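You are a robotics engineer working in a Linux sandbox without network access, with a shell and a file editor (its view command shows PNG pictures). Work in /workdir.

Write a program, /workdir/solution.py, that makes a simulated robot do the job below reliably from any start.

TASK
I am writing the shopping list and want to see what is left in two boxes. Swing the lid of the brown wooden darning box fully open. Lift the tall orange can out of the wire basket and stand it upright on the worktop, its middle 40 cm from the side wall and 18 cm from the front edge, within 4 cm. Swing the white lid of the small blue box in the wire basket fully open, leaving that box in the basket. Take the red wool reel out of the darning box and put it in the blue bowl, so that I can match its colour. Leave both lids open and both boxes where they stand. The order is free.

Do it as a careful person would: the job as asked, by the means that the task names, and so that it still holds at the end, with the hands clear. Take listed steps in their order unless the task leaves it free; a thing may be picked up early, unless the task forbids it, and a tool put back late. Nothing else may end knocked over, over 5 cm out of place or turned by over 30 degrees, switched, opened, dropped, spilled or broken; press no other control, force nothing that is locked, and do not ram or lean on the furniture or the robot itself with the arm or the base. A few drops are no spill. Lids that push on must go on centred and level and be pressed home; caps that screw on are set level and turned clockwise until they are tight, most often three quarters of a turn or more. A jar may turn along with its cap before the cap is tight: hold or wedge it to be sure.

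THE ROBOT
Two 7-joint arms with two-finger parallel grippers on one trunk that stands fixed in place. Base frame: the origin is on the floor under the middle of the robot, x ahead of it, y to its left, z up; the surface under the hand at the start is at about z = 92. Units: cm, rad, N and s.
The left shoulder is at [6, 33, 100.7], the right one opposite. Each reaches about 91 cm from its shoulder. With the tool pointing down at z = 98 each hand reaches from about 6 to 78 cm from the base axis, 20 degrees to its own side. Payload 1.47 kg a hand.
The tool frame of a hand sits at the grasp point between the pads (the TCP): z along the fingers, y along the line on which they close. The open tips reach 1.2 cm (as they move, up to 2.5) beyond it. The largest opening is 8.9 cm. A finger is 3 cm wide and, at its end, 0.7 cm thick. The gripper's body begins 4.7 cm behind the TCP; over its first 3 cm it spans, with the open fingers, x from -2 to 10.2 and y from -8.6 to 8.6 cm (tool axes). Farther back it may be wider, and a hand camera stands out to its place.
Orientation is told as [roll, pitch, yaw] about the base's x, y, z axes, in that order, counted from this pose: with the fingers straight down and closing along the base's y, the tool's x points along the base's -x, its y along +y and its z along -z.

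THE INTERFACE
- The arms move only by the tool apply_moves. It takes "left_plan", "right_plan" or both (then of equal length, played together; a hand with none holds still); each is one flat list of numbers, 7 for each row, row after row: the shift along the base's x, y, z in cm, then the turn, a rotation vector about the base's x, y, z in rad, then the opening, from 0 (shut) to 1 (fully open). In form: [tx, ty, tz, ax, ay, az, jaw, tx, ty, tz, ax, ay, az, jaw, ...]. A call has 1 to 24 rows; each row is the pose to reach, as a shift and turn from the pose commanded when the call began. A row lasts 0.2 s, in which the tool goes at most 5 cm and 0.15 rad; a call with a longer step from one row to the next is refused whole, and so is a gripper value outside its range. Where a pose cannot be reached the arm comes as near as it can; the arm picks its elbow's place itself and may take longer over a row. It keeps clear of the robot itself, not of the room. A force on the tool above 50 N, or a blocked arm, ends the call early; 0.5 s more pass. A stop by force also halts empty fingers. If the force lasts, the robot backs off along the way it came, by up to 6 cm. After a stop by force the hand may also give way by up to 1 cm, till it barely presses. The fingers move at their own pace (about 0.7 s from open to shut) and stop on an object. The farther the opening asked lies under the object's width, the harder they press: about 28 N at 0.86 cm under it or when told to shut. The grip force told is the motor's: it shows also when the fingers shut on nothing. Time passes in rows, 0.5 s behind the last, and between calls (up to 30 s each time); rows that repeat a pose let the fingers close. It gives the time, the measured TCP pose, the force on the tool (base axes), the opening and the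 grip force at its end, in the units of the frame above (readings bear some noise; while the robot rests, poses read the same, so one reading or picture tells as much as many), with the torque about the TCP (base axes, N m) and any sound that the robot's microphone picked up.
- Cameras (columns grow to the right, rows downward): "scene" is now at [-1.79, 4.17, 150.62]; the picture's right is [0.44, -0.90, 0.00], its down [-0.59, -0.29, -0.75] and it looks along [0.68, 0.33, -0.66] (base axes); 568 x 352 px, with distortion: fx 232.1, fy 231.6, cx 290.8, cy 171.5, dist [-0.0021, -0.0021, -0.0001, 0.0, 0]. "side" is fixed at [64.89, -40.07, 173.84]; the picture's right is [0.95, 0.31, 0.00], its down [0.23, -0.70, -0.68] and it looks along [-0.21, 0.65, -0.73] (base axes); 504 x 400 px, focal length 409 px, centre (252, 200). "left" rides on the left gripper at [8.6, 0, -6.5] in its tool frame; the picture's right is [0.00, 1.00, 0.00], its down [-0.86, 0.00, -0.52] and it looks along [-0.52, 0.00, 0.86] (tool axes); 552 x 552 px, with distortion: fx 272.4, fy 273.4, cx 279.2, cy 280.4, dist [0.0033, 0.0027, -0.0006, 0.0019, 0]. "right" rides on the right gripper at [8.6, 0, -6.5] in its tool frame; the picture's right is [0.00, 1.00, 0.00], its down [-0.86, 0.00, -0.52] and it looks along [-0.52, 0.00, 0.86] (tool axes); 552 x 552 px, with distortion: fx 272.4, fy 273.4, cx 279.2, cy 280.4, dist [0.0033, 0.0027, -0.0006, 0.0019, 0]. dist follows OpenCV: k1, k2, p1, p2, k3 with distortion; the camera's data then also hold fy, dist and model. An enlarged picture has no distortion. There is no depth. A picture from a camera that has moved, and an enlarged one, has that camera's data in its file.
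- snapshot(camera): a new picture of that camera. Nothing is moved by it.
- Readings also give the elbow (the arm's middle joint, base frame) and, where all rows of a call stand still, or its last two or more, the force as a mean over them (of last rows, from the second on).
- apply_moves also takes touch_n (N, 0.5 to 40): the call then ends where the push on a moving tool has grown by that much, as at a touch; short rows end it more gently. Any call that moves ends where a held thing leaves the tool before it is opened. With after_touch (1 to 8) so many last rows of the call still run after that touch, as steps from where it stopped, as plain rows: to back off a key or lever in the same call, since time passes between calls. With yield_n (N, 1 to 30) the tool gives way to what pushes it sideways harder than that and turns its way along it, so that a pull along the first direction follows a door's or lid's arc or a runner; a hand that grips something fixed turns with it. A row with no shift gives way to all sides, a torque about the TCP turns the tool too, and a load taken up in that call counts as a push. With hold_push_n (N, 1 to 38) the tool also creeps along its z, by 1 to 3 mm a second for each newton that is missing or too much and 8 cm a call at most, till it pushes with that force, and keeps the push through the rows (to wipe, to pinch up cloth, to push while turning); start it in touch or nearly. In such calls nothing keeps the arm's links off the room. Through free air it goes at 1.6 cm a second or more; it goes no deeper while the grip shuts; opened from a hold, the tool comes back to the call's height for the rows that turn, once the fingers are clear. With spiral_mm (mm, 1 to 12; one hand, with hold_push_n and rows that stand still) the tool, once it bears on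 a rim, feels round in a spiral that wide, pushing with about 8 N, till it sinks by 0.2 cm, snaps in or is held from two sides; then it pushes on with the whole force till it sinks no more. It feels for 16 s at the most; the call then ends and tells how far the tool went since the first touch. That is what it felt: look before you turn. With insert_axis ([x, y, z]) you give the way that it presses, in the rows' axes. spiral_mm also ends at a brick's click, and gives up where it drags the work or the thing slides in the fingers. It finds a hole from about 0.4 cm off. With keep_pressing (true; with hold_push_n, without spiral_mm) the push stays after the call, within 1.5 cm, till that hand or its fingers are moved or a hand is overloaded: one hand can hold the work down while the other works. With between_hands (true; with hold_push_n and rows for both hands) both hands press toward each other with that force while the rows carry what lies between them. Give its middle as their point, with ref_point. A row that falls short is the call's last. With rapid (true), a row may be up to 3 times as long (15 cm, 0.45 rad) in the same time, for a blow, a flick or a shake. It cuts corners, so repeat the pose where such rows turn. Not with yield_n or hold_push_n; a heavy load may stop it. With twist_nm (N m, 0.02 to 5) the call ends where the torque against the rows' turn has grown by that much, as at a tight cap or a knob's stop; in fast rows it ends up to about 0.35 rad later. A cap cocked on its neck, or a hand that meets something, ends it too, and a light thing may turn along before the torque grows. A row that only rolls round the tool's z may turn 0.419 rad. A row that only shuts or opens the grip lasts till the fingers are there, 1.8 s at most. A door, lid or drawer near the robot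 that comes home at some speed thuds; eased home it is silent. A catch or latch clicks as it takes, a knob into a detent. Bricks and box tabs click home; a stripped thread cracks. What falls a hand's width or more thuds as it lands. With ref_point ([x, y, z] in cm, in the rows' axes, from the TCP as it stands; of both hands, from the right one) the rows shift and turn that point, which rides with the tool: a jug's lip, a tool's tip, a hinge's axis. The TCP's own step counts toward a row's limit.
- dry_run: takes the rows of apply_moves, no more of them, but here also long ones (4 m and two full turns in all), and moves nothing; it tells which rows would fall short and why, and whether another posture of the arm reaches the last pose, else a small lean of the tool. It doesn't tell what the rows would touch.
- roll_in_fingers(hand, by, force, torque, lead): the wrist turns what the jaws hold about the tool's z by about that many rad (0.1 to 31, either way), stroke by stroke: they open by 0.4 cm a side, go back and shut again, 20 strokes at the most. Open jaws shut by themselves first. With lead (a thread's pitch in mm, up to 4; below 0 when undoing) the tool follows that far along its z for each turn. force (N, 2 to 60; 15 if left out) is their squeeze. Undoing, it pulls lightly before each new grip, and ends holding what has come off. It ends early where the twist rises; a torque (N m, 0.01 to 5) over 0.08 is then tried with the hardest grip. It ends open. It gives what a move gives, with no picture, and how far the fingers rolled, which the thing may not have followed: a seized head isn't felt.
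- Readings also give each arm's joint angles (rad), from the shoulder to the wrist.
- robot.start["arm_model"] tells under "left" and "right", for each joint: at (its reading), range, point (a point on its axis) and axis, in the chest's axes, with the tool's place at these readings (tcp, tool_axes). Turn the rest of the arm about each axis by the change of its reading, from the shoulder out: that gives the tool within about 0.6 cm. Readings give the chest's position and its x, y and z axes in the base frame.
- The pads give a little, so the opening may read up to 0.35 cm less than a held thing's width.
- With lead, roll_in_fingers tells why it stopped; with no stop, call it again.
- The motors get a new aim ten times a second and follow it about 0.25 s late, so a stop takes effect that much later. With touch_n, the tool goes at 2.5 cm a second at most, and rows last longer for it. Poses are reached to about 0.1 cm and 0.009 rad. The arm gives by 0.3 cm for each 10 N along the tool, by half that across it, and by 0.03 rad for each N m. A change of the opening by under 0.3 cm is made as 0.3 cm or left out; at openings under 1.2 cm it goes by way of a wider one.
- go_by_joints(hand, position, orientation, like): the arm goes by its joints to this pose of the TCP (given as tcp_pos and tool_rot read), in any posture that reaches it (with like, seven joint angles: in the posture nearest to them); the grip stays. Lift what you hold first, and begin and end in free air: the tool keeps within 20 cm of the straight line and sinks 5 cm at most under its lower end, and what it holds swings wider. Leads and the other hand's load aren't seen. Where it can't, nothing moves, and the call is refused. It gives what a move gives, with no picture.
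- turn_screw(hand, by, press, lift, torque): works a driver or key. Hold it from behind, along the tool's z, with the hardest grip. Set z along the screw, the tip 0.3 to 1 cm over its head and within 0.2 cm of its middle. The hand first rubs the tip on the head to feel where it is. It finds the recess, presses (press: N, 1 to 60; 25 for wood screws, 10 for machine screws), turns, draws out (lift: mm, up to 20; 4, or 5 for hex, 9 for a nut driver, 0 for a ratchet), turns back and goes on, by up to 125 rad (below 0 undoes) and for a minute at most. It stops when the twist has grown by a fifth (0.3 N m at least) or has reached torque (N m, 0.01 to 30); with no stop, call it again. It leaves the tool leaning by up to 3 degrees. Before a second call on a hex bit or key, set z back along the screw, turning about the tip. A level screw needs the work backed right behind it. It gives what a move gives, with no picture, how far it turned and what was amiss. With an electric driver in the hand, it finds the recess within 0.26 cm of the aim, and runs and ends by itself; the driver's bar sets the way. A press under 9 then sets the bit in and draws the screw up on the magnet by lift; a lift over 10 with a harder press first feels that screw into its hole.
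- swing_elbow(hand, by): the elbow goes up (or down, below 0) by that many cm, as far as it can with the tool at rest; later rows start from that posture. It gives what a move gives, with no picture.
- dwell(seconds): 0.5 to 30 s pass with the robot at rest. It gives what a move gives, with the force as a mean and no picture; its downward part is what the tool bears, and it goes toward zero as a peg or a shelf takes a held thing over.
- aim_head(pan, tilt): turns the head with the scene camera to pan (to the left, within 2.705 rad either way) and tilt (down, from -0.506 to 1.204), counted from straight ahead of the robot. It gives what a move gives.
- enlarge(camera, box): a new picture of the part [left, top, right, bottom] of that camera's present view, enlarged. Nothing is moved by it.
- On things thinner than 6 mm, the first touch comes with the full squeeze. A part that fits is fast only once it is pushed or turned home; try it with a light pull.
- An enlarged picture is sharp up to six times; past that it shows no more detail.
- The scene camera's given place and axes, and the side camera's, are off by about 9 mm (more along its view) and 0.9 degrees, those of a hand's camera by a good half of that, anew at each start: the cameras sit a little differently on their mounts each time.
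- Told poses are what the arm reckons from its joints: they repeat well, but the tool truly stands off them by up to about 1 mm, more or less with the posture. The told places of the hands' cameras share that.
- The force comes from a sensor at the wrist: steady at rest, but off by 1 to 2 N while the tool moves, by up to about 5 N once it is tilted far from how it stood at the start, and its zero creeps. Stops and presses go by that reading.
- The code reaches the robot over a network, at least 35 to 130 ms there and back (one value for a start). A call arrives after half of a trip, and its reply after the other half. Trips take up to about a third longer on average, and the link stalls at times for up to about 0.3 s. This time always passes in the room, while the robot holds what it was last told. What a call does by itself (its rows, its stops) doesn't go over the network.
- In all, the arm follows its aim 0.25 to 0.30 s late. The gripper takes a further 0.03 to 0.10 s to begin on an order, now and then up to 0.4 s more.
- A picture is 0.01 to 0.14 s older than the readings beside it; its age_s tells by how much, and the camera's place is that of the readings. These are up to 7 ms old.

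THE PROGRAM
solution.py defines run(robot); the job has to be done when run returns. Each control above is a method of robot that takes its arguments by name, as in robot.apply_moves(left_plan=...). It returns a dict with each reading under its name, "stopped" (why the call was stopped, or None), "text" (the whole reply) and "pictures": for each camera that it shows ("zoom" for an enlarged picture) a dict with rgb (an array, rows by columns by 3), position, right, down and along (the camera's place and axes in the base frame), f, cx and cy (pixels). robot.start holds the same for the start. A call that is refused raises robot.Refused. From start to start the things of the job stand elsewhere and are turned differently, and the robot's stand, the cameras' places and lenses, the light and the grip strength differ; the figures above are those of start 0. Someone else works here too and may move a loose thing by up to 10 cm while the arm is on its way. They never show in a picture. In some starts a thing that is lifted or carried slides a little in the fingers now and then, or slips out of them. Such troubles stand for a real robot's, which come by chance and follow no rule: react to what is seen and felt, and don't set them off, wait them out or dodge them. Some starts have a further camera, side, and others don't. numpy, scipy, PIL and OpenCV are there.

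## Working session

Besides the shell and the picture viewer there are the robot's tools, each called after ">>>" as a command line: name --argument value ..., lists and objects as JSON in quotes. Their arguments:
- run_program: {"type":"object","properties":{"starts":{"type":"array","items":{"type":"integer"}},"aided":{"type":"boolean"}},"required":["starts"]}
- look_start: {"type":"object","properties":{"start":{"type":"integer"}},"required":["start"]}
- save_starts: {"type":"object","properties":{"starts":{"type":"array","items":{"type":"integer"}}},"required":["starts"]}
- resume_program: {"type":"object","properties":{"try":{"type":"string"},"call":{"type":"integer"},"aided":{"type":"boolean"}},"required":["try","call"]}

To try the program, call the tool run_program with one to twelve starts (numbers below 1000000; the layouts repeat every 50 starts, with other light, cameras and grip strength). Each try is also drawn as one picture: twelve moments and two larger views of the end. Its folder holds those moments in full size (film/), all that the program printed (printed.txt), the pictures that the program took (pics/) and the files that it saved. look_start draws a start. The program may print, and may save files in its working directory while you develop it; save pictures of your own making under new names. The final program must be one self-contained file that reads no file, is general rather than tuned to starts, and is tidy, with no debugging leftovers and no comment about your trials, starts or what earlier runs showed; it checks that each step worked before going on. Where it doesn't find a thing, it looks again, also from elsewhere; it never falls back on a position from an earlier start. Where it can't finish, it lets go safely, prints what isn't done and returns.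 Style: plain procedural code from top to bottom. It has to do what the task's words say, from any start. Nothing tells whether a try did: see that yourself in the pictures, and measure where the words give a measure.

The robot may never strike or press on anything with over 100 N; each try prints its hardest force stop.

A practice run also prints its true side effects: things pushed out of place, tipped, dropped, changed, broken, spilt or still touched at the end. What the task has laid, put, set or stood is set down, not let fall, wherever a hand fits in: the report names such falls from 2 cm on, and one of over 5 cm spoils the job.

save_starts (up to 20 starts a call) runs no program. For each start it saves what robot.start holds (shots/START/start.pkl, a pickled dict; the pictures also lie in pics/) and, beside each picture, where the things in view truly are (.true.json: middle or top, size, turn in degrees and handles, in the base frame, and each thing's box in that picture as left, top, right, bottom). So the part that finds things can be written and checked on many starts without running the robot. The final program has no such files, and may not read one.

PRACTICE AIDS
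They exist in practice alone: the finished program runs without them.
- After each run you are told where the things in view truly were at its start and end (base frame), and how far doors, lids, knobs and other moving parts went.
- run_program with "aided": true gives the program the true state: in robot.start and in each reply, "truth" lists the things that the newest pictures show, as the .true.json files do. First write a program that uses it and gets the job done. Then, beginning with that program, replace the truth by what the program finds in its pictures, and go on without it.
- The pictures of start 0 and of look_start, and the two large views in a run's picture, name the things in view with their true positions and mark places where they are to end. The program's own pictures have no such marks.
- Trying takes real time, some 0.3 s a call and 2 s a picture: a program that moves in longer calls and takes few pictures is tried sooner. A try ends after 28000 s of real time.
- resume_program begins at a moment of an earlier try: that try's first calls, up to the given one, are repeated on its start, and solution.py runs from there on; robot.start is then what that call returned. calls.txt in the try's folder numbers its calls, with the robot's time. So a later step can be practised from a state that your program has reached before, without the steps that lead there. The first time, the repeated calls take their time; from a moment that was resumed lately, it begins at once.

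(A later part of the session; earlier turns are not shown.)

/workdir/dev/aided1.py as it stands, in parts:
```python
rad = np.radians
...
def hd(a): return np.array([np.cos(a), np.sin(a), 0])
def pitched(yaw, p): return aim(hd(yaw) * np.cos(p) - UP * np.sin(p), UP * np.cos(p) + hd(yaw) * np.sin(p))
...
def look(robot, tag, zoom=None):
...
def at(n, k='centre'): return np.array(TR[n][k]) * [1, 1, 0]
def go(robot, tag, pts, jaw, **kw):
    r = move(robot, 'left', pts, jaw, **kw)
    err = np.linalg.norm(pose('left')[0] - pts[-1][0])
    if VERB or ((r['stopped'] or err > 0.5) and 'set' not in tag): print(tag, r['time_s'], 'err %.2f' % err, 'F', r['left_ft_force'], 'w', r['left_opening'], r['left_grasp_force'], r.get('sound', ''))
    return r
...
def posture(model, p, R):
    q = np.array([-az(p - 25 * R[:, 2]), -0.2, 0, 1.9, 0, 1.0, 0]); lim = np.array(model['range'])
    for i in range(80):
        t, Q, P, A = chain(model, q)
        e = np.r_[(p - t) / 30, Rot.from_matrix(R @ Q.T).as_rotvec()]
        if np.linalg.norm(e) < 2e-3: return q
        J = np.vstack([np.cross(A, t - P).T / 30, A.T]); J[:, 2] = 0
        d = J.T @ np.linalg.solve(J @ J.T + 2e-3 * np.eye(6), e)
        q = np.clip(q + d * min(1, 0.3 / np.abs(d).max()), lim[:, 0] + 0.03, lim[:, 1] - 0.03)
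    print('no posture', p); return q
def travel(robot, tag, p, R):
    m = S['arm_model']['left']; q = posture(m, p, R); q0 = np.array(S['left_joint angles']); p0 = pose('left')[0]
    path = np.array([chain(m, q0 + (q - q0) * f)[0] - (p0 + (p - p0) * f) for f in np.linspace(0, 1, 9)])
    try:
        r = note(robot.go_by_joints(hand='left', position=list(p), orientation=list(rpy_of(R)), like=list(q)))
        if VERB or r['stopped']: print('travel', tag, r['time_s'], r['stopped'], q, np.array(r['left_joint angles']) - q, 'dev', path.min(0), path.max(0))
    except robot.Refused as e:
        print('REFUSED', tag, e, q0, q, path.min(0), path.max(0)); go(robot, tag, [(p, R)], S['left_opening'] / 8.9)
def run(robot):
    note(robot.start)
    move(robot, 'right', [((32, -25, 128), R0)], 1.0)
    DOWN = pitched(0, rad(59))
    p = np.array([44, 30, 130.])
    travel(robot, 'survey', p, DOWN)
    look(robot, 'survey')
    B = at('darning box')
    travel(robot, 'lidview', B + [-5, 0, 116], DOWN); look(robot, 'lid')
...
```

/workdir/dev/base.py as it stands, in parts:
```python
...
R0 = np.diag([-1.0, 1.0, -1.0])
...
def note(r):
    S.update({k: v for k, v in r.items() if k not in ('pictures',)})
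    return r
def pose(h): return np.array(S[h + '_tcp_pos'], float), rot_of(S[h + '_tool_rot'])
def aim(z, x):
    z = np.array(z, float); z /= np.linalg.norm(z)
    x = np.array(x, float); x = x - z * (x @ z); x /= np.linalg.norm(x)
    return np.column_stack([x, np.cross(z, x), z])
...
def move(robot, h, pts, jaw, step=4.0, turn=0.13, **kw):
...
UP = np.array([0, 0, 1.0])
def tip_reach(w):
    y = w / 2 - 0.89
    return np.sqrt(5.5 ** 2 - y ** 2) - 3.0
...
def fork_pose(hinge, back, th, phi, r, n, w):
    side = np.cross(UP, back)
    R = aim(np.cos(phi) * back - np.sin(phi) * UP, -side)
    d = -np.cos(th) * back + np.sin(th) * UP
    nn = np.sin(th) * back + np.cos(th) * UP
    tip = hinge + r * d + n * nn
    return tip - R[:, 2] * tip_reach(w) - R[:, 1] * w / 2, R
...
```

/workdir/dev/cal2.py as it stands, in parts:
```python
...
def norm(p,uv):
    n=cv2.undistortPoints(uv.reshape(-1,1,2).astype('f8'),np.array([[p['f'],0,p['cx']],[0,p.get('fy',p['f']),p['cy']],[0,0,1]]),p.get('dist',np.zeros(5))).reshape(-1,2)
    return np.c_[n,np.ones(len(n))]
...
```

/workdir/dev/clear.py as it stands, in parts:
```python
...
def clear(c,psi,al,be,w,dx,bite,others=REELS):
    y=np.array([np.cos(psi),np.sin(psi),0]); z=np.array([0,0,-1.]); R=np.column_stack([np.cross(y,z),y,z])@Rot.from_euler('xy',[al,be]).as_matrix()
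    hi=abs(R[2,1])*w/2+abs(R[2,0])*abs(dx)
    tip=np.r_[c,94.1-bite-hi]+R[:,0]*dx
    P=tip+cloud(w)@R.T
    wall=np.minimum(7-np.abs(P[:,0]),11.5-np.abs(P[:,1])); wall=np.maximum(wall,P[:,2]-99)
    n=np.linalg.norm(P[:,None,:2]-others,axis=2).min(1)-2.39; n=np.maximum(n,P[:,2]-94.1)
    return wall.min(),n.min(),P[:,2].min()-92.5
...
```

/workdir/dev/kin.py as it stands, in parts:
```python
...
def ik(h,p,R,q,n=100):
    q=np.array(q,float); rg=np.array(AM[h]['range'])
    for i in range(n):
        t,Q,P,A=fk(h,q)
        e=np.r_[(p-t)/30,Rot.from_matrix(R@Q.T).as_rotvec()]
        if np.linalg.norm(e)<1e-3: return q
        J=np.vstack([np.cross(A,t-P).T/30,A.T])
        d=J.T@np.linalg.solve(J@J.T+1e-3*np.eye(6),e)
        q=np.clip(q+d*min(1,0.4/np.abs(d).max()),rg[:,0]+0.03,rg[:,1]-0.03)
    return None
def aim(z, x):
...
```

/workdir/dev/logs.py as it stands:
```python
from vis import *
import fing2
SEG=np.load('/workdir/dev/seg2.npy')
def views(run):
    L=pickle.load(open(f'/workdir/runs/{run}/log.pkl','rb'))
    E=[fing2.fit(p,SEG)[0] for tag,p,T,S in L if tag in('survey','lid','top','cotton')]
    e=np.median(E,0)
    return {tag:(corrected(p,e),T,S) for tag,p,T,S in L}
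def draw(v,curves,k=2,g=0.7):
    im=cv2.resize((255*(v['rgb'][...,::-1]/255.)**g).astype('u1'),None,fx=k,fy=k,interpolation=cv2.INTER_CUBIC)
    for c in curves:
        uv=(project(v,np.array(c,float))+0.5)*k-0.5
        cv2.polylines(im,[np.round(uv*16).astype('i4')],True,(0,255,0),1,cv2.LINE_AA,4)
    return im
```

```bash
cd /workdir/dev; cat > t3.py <<'E'
from logs import *
import sys
ims=[]
for run in ('014_start13','014_start19'):
  V=views(run)
  for tag in ('lifted','canheld','canover','canplaced'):
    v,T,S=V[tag]; t={x['name']:x for x in T}; print(tag,S['left_tcp_pos'],S['left_ft_force'],S['left_ft_torque'],t.get('deodorant can'))
    ims.append(cv2.resize(draw(v,[],1),(440,440)))
cv2.imwrite('m.png',np.vstack([np.hstack(ims[:4]),np.hstack(ims[4:])]))
E
python3 t3.py
```

```text
lifted [45.25, 2.42, 103.14] [0.0, -0.1, -0.5] [0.0, 0.0, 0.0] {'name': 'deodorant can', 'centre': [74.6, 53.5, 102.5], 'size': [4.5, 4.5, 20.3], 'yaw': -40.0, 'tilt': 0, 'foot_top_z': [92.4, 112.7]}
canheld [74.25, 53.1, 112.22] [1.3, 0.5, -2.7] [0.07, -0.02, 0.09] {'name': 'deodorant can', 'centre': [74.5, 53.6, 108.1], 'size': [4.5, 4.5, 20.3], 'yaw': -40.0, 'tilt': 1, 'foot_top_z': [98.0, 118.3]}
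canover [39.69, 34.59, 107.59] [0.5, 0.7, 1.5] [0.17, 0.1, 0.14] {'name': 'deodorant can', 'centre': [41.2, 37.5, 102.4], 'size': [4.5, 4.5, 20.3], 'yaw': -14.0, 'tilt': 7, 'foot_top_z': [92.0, 112.7]}
canplaced [32.72, 23.28, 116.2] [1.1, -0.1, 0.2] [-0.03, 0.09, 0.13] {'name': 'deodorant can', 'centre': [41.6, 38.8, 102.1], 'size': [4.5, 4.5, 20.3], 'yaw': -14.0, 'tilt': 0, 'foot_top_z': [92.0, 112.3]}
lifted [41.21, 5.89, 103.14] [0.2, -0.1, -0.2] [0.02, 0.03, 0.0] {'name': 'deodorant can', 'centre': [70.6, 57.1, 102.5], 'size': [4.5, 4.5, 20.3], 'yaw': -40.0, 'tilt': 0, 'foot_top_z': [92.4, 112.7]}
canheld [70.26, 56.72, 112.08] [0.4, 0.0, -2.2] [0.05, -0.04, 0.04] {'name': 'deodorant can', 'centre': [70.7, 57.2, 108.0], 'size': [4.5, 4.5, 20.3], 'yaw': -39.0, 'tilt': 1, 'foot_top_z': [97.8, 118.1]}
canover [39.69, 34.65, 107.5] [0.4, 0.1, -1.4] [-0.03, 0.02, 0.04] {'name': 'deodorant can', 'centre': [40.0, 35.2, 103.4], 'size': [4.5, 4.5, 20.3], 'yaw': -26.0, 'tilt': 1, 'foot_top_z': [93.2, 113.6]}
canplaced [32.81, 23.42, 115.08] [0.3, 0.2, -0.3] [0.02, -0.03, 0.02] {'name': 'deodorant can', 'centre': [39.9, 35.1, 102.1], 'size': [4.5, 4.5, 20.3], 'yaw': -26.0, 'tilt': 0, 'foot_top_z': [92.0, 112.3]}
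```

View /workdir/dev/m.png

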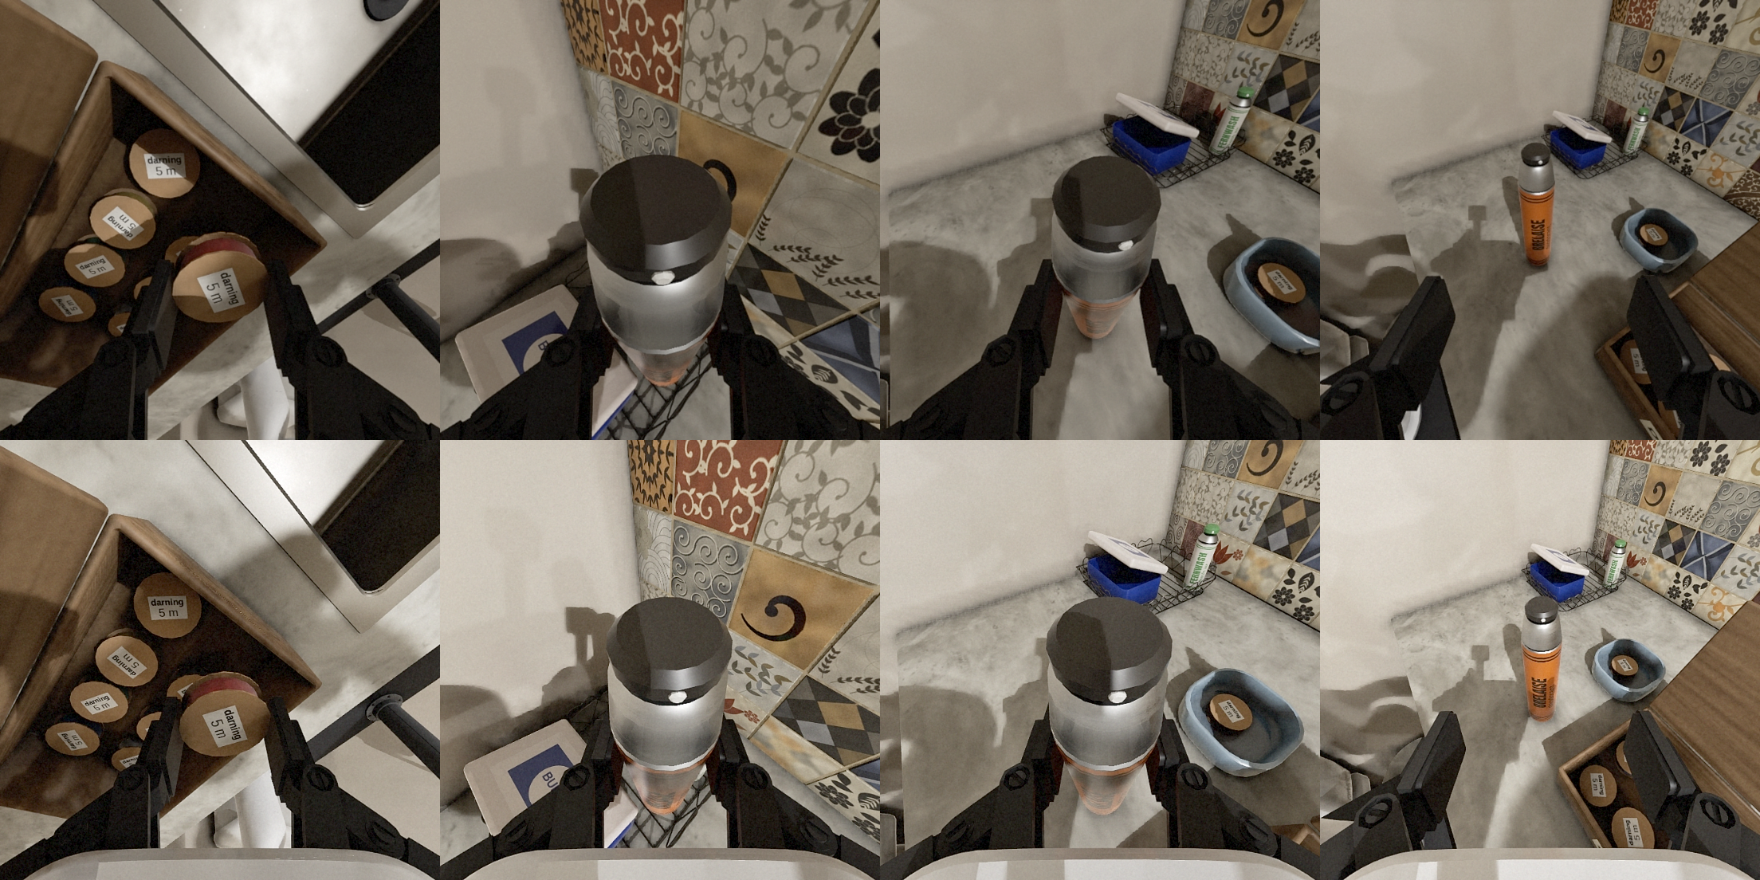

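```bash
cd /workdir; python3 - <<'E'
s=open('dev/aided1.py').read()
head=s[:s.index('def run(robot):')]
head=head.replace("print('no posture', p); return q","return None")
head=head.replace("q = posture(m, p, R); q0","q = posture(m, p, R)\n    if q is None: print('no posture', tag); return go(robot, tag, [(p, R)], S['left_opening'] / 8.9)\n    q0")
head=head.replace("    err = np.linalg.norm(pose('left')[0] - pts[-1][0])\n","    err = np.linalg.norm(pose('left')[0] - pts[-1][0]); watch(tag, r)\n")
body='''
HELD = {}
def watch(tag, r):
    if not HELD: return
    p, R = pose('left'); c = [t for t in r['truth'] if t['name'] == HELD['name']]
    if not c: return
    t = min(c, key=lambda t: np.linalg.norm(t['centre'] - p)); o = (t['centre'] - p) @ R
    if 'o' in HELD and np.linalg.norm(o - HELD['o']) > 0.25: print('SLID', tag, HELD['name'][-4:], HELD['o'], o, t['tilt'], t['centre'], r['left_opening'], r['stopped'])
    if 'o' not in HELD or np.linalg.norm(o - HELD['o']) > 0.25: HELD['o'] = o
def swing(robot, tag, H, L, t0, t1):
    w = 4.2; jaw = w / 8.9; m = S['arm_model']['left']
    for ph in rad([50, 43, 36, 30]):
        if posture(m, *fork_pose(H + [1.5, 0, 1.5], X, rad(t1), ph, L - 1.6, -0.2, w)) is not None: break
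    p, R = fork_pose(H, X, rad(t0), ph, L + 1.3, -1.5, w)
    travel(robot, tag, p + [-1, 0, 8], R); go(robot, tag + 'pre', [(p + [-1, 0, 7], R)] * 2 + [(p, R)], jaw, step=2.5)
    inset = lambda t: np.interp(t, [10, 25], [0.65, 1.6])
    pts = [fork_pose(H, X, rad(t0), ph, L - inset(t0), -1.5, w)]
    go(robot, tag + 'in', pts, jaw, step=1.0)
    pts = [fork_pose(H, X, rad(t), ph, L - inset(t), -0.2 - max(0, np.tan(ph - rad(t))) * inset(t), w) for t in np.linspace(t0 + 3, t1, 22)]
    go(robot, tag + 'open', pts, jaw, step=1.5)
    p, R = pose('left')
    go(robot, tag + 'out', [(p - 3 * R[:, 2], R), (p - 9 * R[:, 2] + [0, 0, 1], R)], jaw, step=2.0)
def run(robot):
    note(robot.start)
    move(robot, 'right', [((32, -25, 128), R0)], 1.0)
    DOWN = pitched(0, rad(59))
    travel(robot, 'survey', np.array([44, 42, 130.]), DOWN); look(robot, 'survey2')
    travel(robot, 'survey', np.array([44, 16, 130.]), DOWN); look(robot, 'survey')
    B = at('darning box')
    travel(robot, 'lidview', B + [-4, 0, 119], DOWN); look(robot, 'lid')
    swing(robot, 'dl', np.array(TR['darning box lid']['pivot']) + [0, 3, 0], 15.8, 0, 108)
    travel(robot, 'top', B + [-3, 0, 121], DOWN); go(robot, 'top', [(B + [-3, 0, 121], DOWN)] * 3, 1.0); look(robot, 'top', (B + 94 * UP, 13))
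    B = at('darning box')
    red = min((np.array(t['centre']) for t in TR['reels']), key=lambda c: c[0] + c[1]) * [1, 1, 0]
    travel(robot, 'obl', B + [-3, 0, 107], aim((0.1, -0.1, -1), (0.3, 1, 0))); look(robot, 'obl', (B + [0, -5, 93.3], 8))
    RR = aim((-0.08, -0.067, -1), (0.64, -0.77, 0)); RV = aim((0, 0, -1), (0.64, -0.77, 0))
    RT = pitched(rad(-50), rad(65)); V = (red + [-2.5, 4, 106], RT)
    travel(robot, 'over', *V); look(robot, 'over', (red + [1.5, 1.5, 94], 9))
    red = min((np.array(t['centre']) for t in TR['reels']), key=lambda c: c[0] + c[1]) * [1, 1, 0]
    tgt = B + [-1.8, -7.4, 0]; s = red + [0.4, 0.3, 0]
    zt = 94.1 + tip_reach(0)
    go(robot, 'shut', [(s + [0, 0, 103], RV)] * 3, 0.0)
    go(robot, 'down', [(s + [0, 0, zt + 0.3], RV)], 0.0, step=2)
    note(robot.apply_moves(left_plan=[0.] * 49, hold_push_n=4))
    d = (tgt - red) * 1.15; plan = []
    for f in list(np.linspace(0, 1, 11)[1:]) + [1, 1]: plan += [d[0] * f, d[1] * f, 0, 0, 0, 0, 0]
    r = note(robot.apply_moves(left_plan=plan, hold_push_n=4))
    p, R = pose('left')
    go(robot, 'up', [(p + [0, 0, 7], RV)], 0.0)
    go(robot, 'over2', [V] * 3, 1.0); look(robot, 'over2', (tgt + 94 * UP, 9))
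    B = at('darning box')
    print('reel', min([np.round(np.array(t['centre']) - B, 1)[:2].tolist() for t in TR['reels']], key=sum), r['left_ft_force'], end=' ')
    red = min((np.array(t['centre']) for t in TR['reels']), key=lambda c: np.linalg.norm(c[:2] - tgt[:2])) * [1, 1, 0]
    w = 5.5; g = red + [0, 0, 94.1 - 1.1] - 0.4 * RR[:, 0] - RR[:, 2] * tip_reach(w)
    go(robot, 'above', [(g - RR[:, 2] * 7, RR)] * 3, w / 8.9)
    go(robot, 'down', [(g - RR[:, 2] * 2, RR)], w / 8.9, step=2)
    go(robot, 'down', [(g, RR)], w / 8.9, step=0.4, touch_n=4)
    go(robot, 'grip', [(g, RR)] * 3, 3.6 / 8.9); HELD['name'] = 'darning wool reel'; J = 3.6 / 8.9
    go(robot, 'lift', [(g - RR[:, 2] * 3, RR)], J, step=1.5)
    go(robot, 'lift2', [(g - RR[:, 2] * 3 + [0, 0, 5], RR)], J, step=1.5); look(robot, 'lifted')
    bowl = at('wool bowl'); RB = Rot.from_euler('z', 110, degrees=True).as_matrix() @ RR
    go(robot, 'carry1', [(B + [-1.5, 8, 102.8], RR)], J, step=3)
    go(robot, 'carry2', [(B + [-2, 21, 102.8], RR)], J, step=3)
    go(robot, 'carry3', [(bowl + [-8, 2, 103], RB)], J, step=3); look(robot, 'bowl')
    bowl = at('wool bowl') + [0, 0.5, 0]
    go(robot, 'bowl', [(bowl + [0, 0, 101], RB)], J, step=2); look(robot, 'bowl2')
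    bowl = at('wool bowl') + [0, 0.5, 0]
    go(robot, 'bowl2', [(bowl + [0, 0, 100.5], RB), (bowl + [0, 0, g[2] + 1.2], RB)], J, step=2)
    go(robot, 'set', [(bowl + [0, 0, g[2] - 0.4], RB)], J, step=0.25, touch_n=2.5); HELD.clear()
    p, R = pose('left'); print('set %.2f' % (p[2] - g[2]), S['left_opening'], end=' ')
    go(robot, 'rel', [(p, R)] * 2, 5.8 / 8.9)
    go(robot, 'up', [(p + [0, 0, 6], R)], 5.8 / 8.9, step=2)
    go(robot, 'chk', [(bowl + [-3, 3, 106], RB)], 5.8 / 8.9)
    yaw = rad(45); RC = pitched(yaw, rad(20)); can = at('deodorant can'); p = can + [0, 0, 106.7] - 0.5 * hd(yaw)
    go(robot, 'u', [(bowl + [-4, 3, 112], pitched(rad(45), rad(65)))], 1.0); look(robot, 'placed')
    travel(robot, 'canview', p - hd(yaw) * 14 + [0, 0, 8], pitched(yaw, rad(30))); look(robot, 'can')
    can = at('deodorant can'); p = can + [0, 0, 106.7] - 0.5 * hd(yaw)
    go(robot, 'canpre', [(p - hd(yaw) * 7, RC)], 1.0); look(robot, 'can2')
    can = at('deodorant can'); p = can + [0, 0, 106.2] - 0.2 * hd(yaw)
    go(robot, 'canin', [(p, RC)], 0.85, step=1.5)
    go(robot, 'cangrip', [(p, RC)] * 3, 0.0); HELD['name'] = 'deodorant can'
    go(robot, 'canlift', [(p + [0, 0, 3], RC)], 0.0, step=1.5)
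    go(robot, 'canlift2', [(p + [0, 0, 7], RC)], 0.0, step=1.5); look(robot, 'canheld')
    G = at('corner worktop', 'top') + [-5, 10, 0]; RG = pitched(rad(58), rad(20)); q = G + [0, 0, 105.8] - 0.2 * hd(rad(58))
    go(robot, 'cancarry1', [(p + [0, -10, 7], RC)], 0.0, step=2.5)
    go(robot, 'cancarry2', [(p + [-6, -11, 3], RC)], 0.0, step=2.5)
    go(robot, 'cancarry3', [(B + [12, 33, 109.3], RC)], 0.0, step=2.5)
    go(robot, 'cancarry4', [(B + [G[0] - B[0] + 2, 33, 109.3], RG)], 0.0, step=2.5)
    go(robot, 'cancarry5', [(q + [0, 0, 3], RG)], 0.0, step=2.5); look(robot, 'canover')
    go(robot, 'canset', [(q - [0, 0, 1], RG)], 0.0, step=0.3, touch_n=3); HELD.clear()
    p, R = pose('left'); print('canset %.2f' % (p[2] - q[2]), S['left_opening'])
    go(robot, 'rel', [(p, R)] * 3, 0.85)
    go(robot, 'back', [(p - R[:, 2] * 8, R)], 0.85, step=2)
    go(robot, 'chk', [(p - R[:, 2] * 14 + [0, 0, 4], R)], 1.0); look(robot, 'canplaced')
    C = np.array(TR['cotton bud box lid']['pivot'])
    go(robot, 'u', [(G + [0, 0, 123] - hd(rad(58)) * 10, pitched(rad(58), rad(45)))], 1.0); RD = pitched(0, rad(50))
    travel(robot, 'cview', C + [-14, -4, 25], RD); travel(robot, 'cview2', C + [-11, -2, 16], RD); look(robot, 'cotton')
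    C = np.array(TR['cotton bud box lid']['pivot'])
    swing(robot, 'cl', C, 9.4, TR['cotton bud box lid']['now'], 116)
    travel(robot, 'cend', C + [-11, -2, 18], RD); go(robot, 'cend', [(C + [-11, -2, 18], RD)] * 3, 1.0); look(robot, 'cend')
    travel(robot, 'end', np.array([44, 30, 130.]), DOWN); look(robot, 'end')
'''
open('dev/aided2.py','w').write(head+body)
E
cat dev/base.py dev/aided2.py > solution.py
```

```text
(no output)
```

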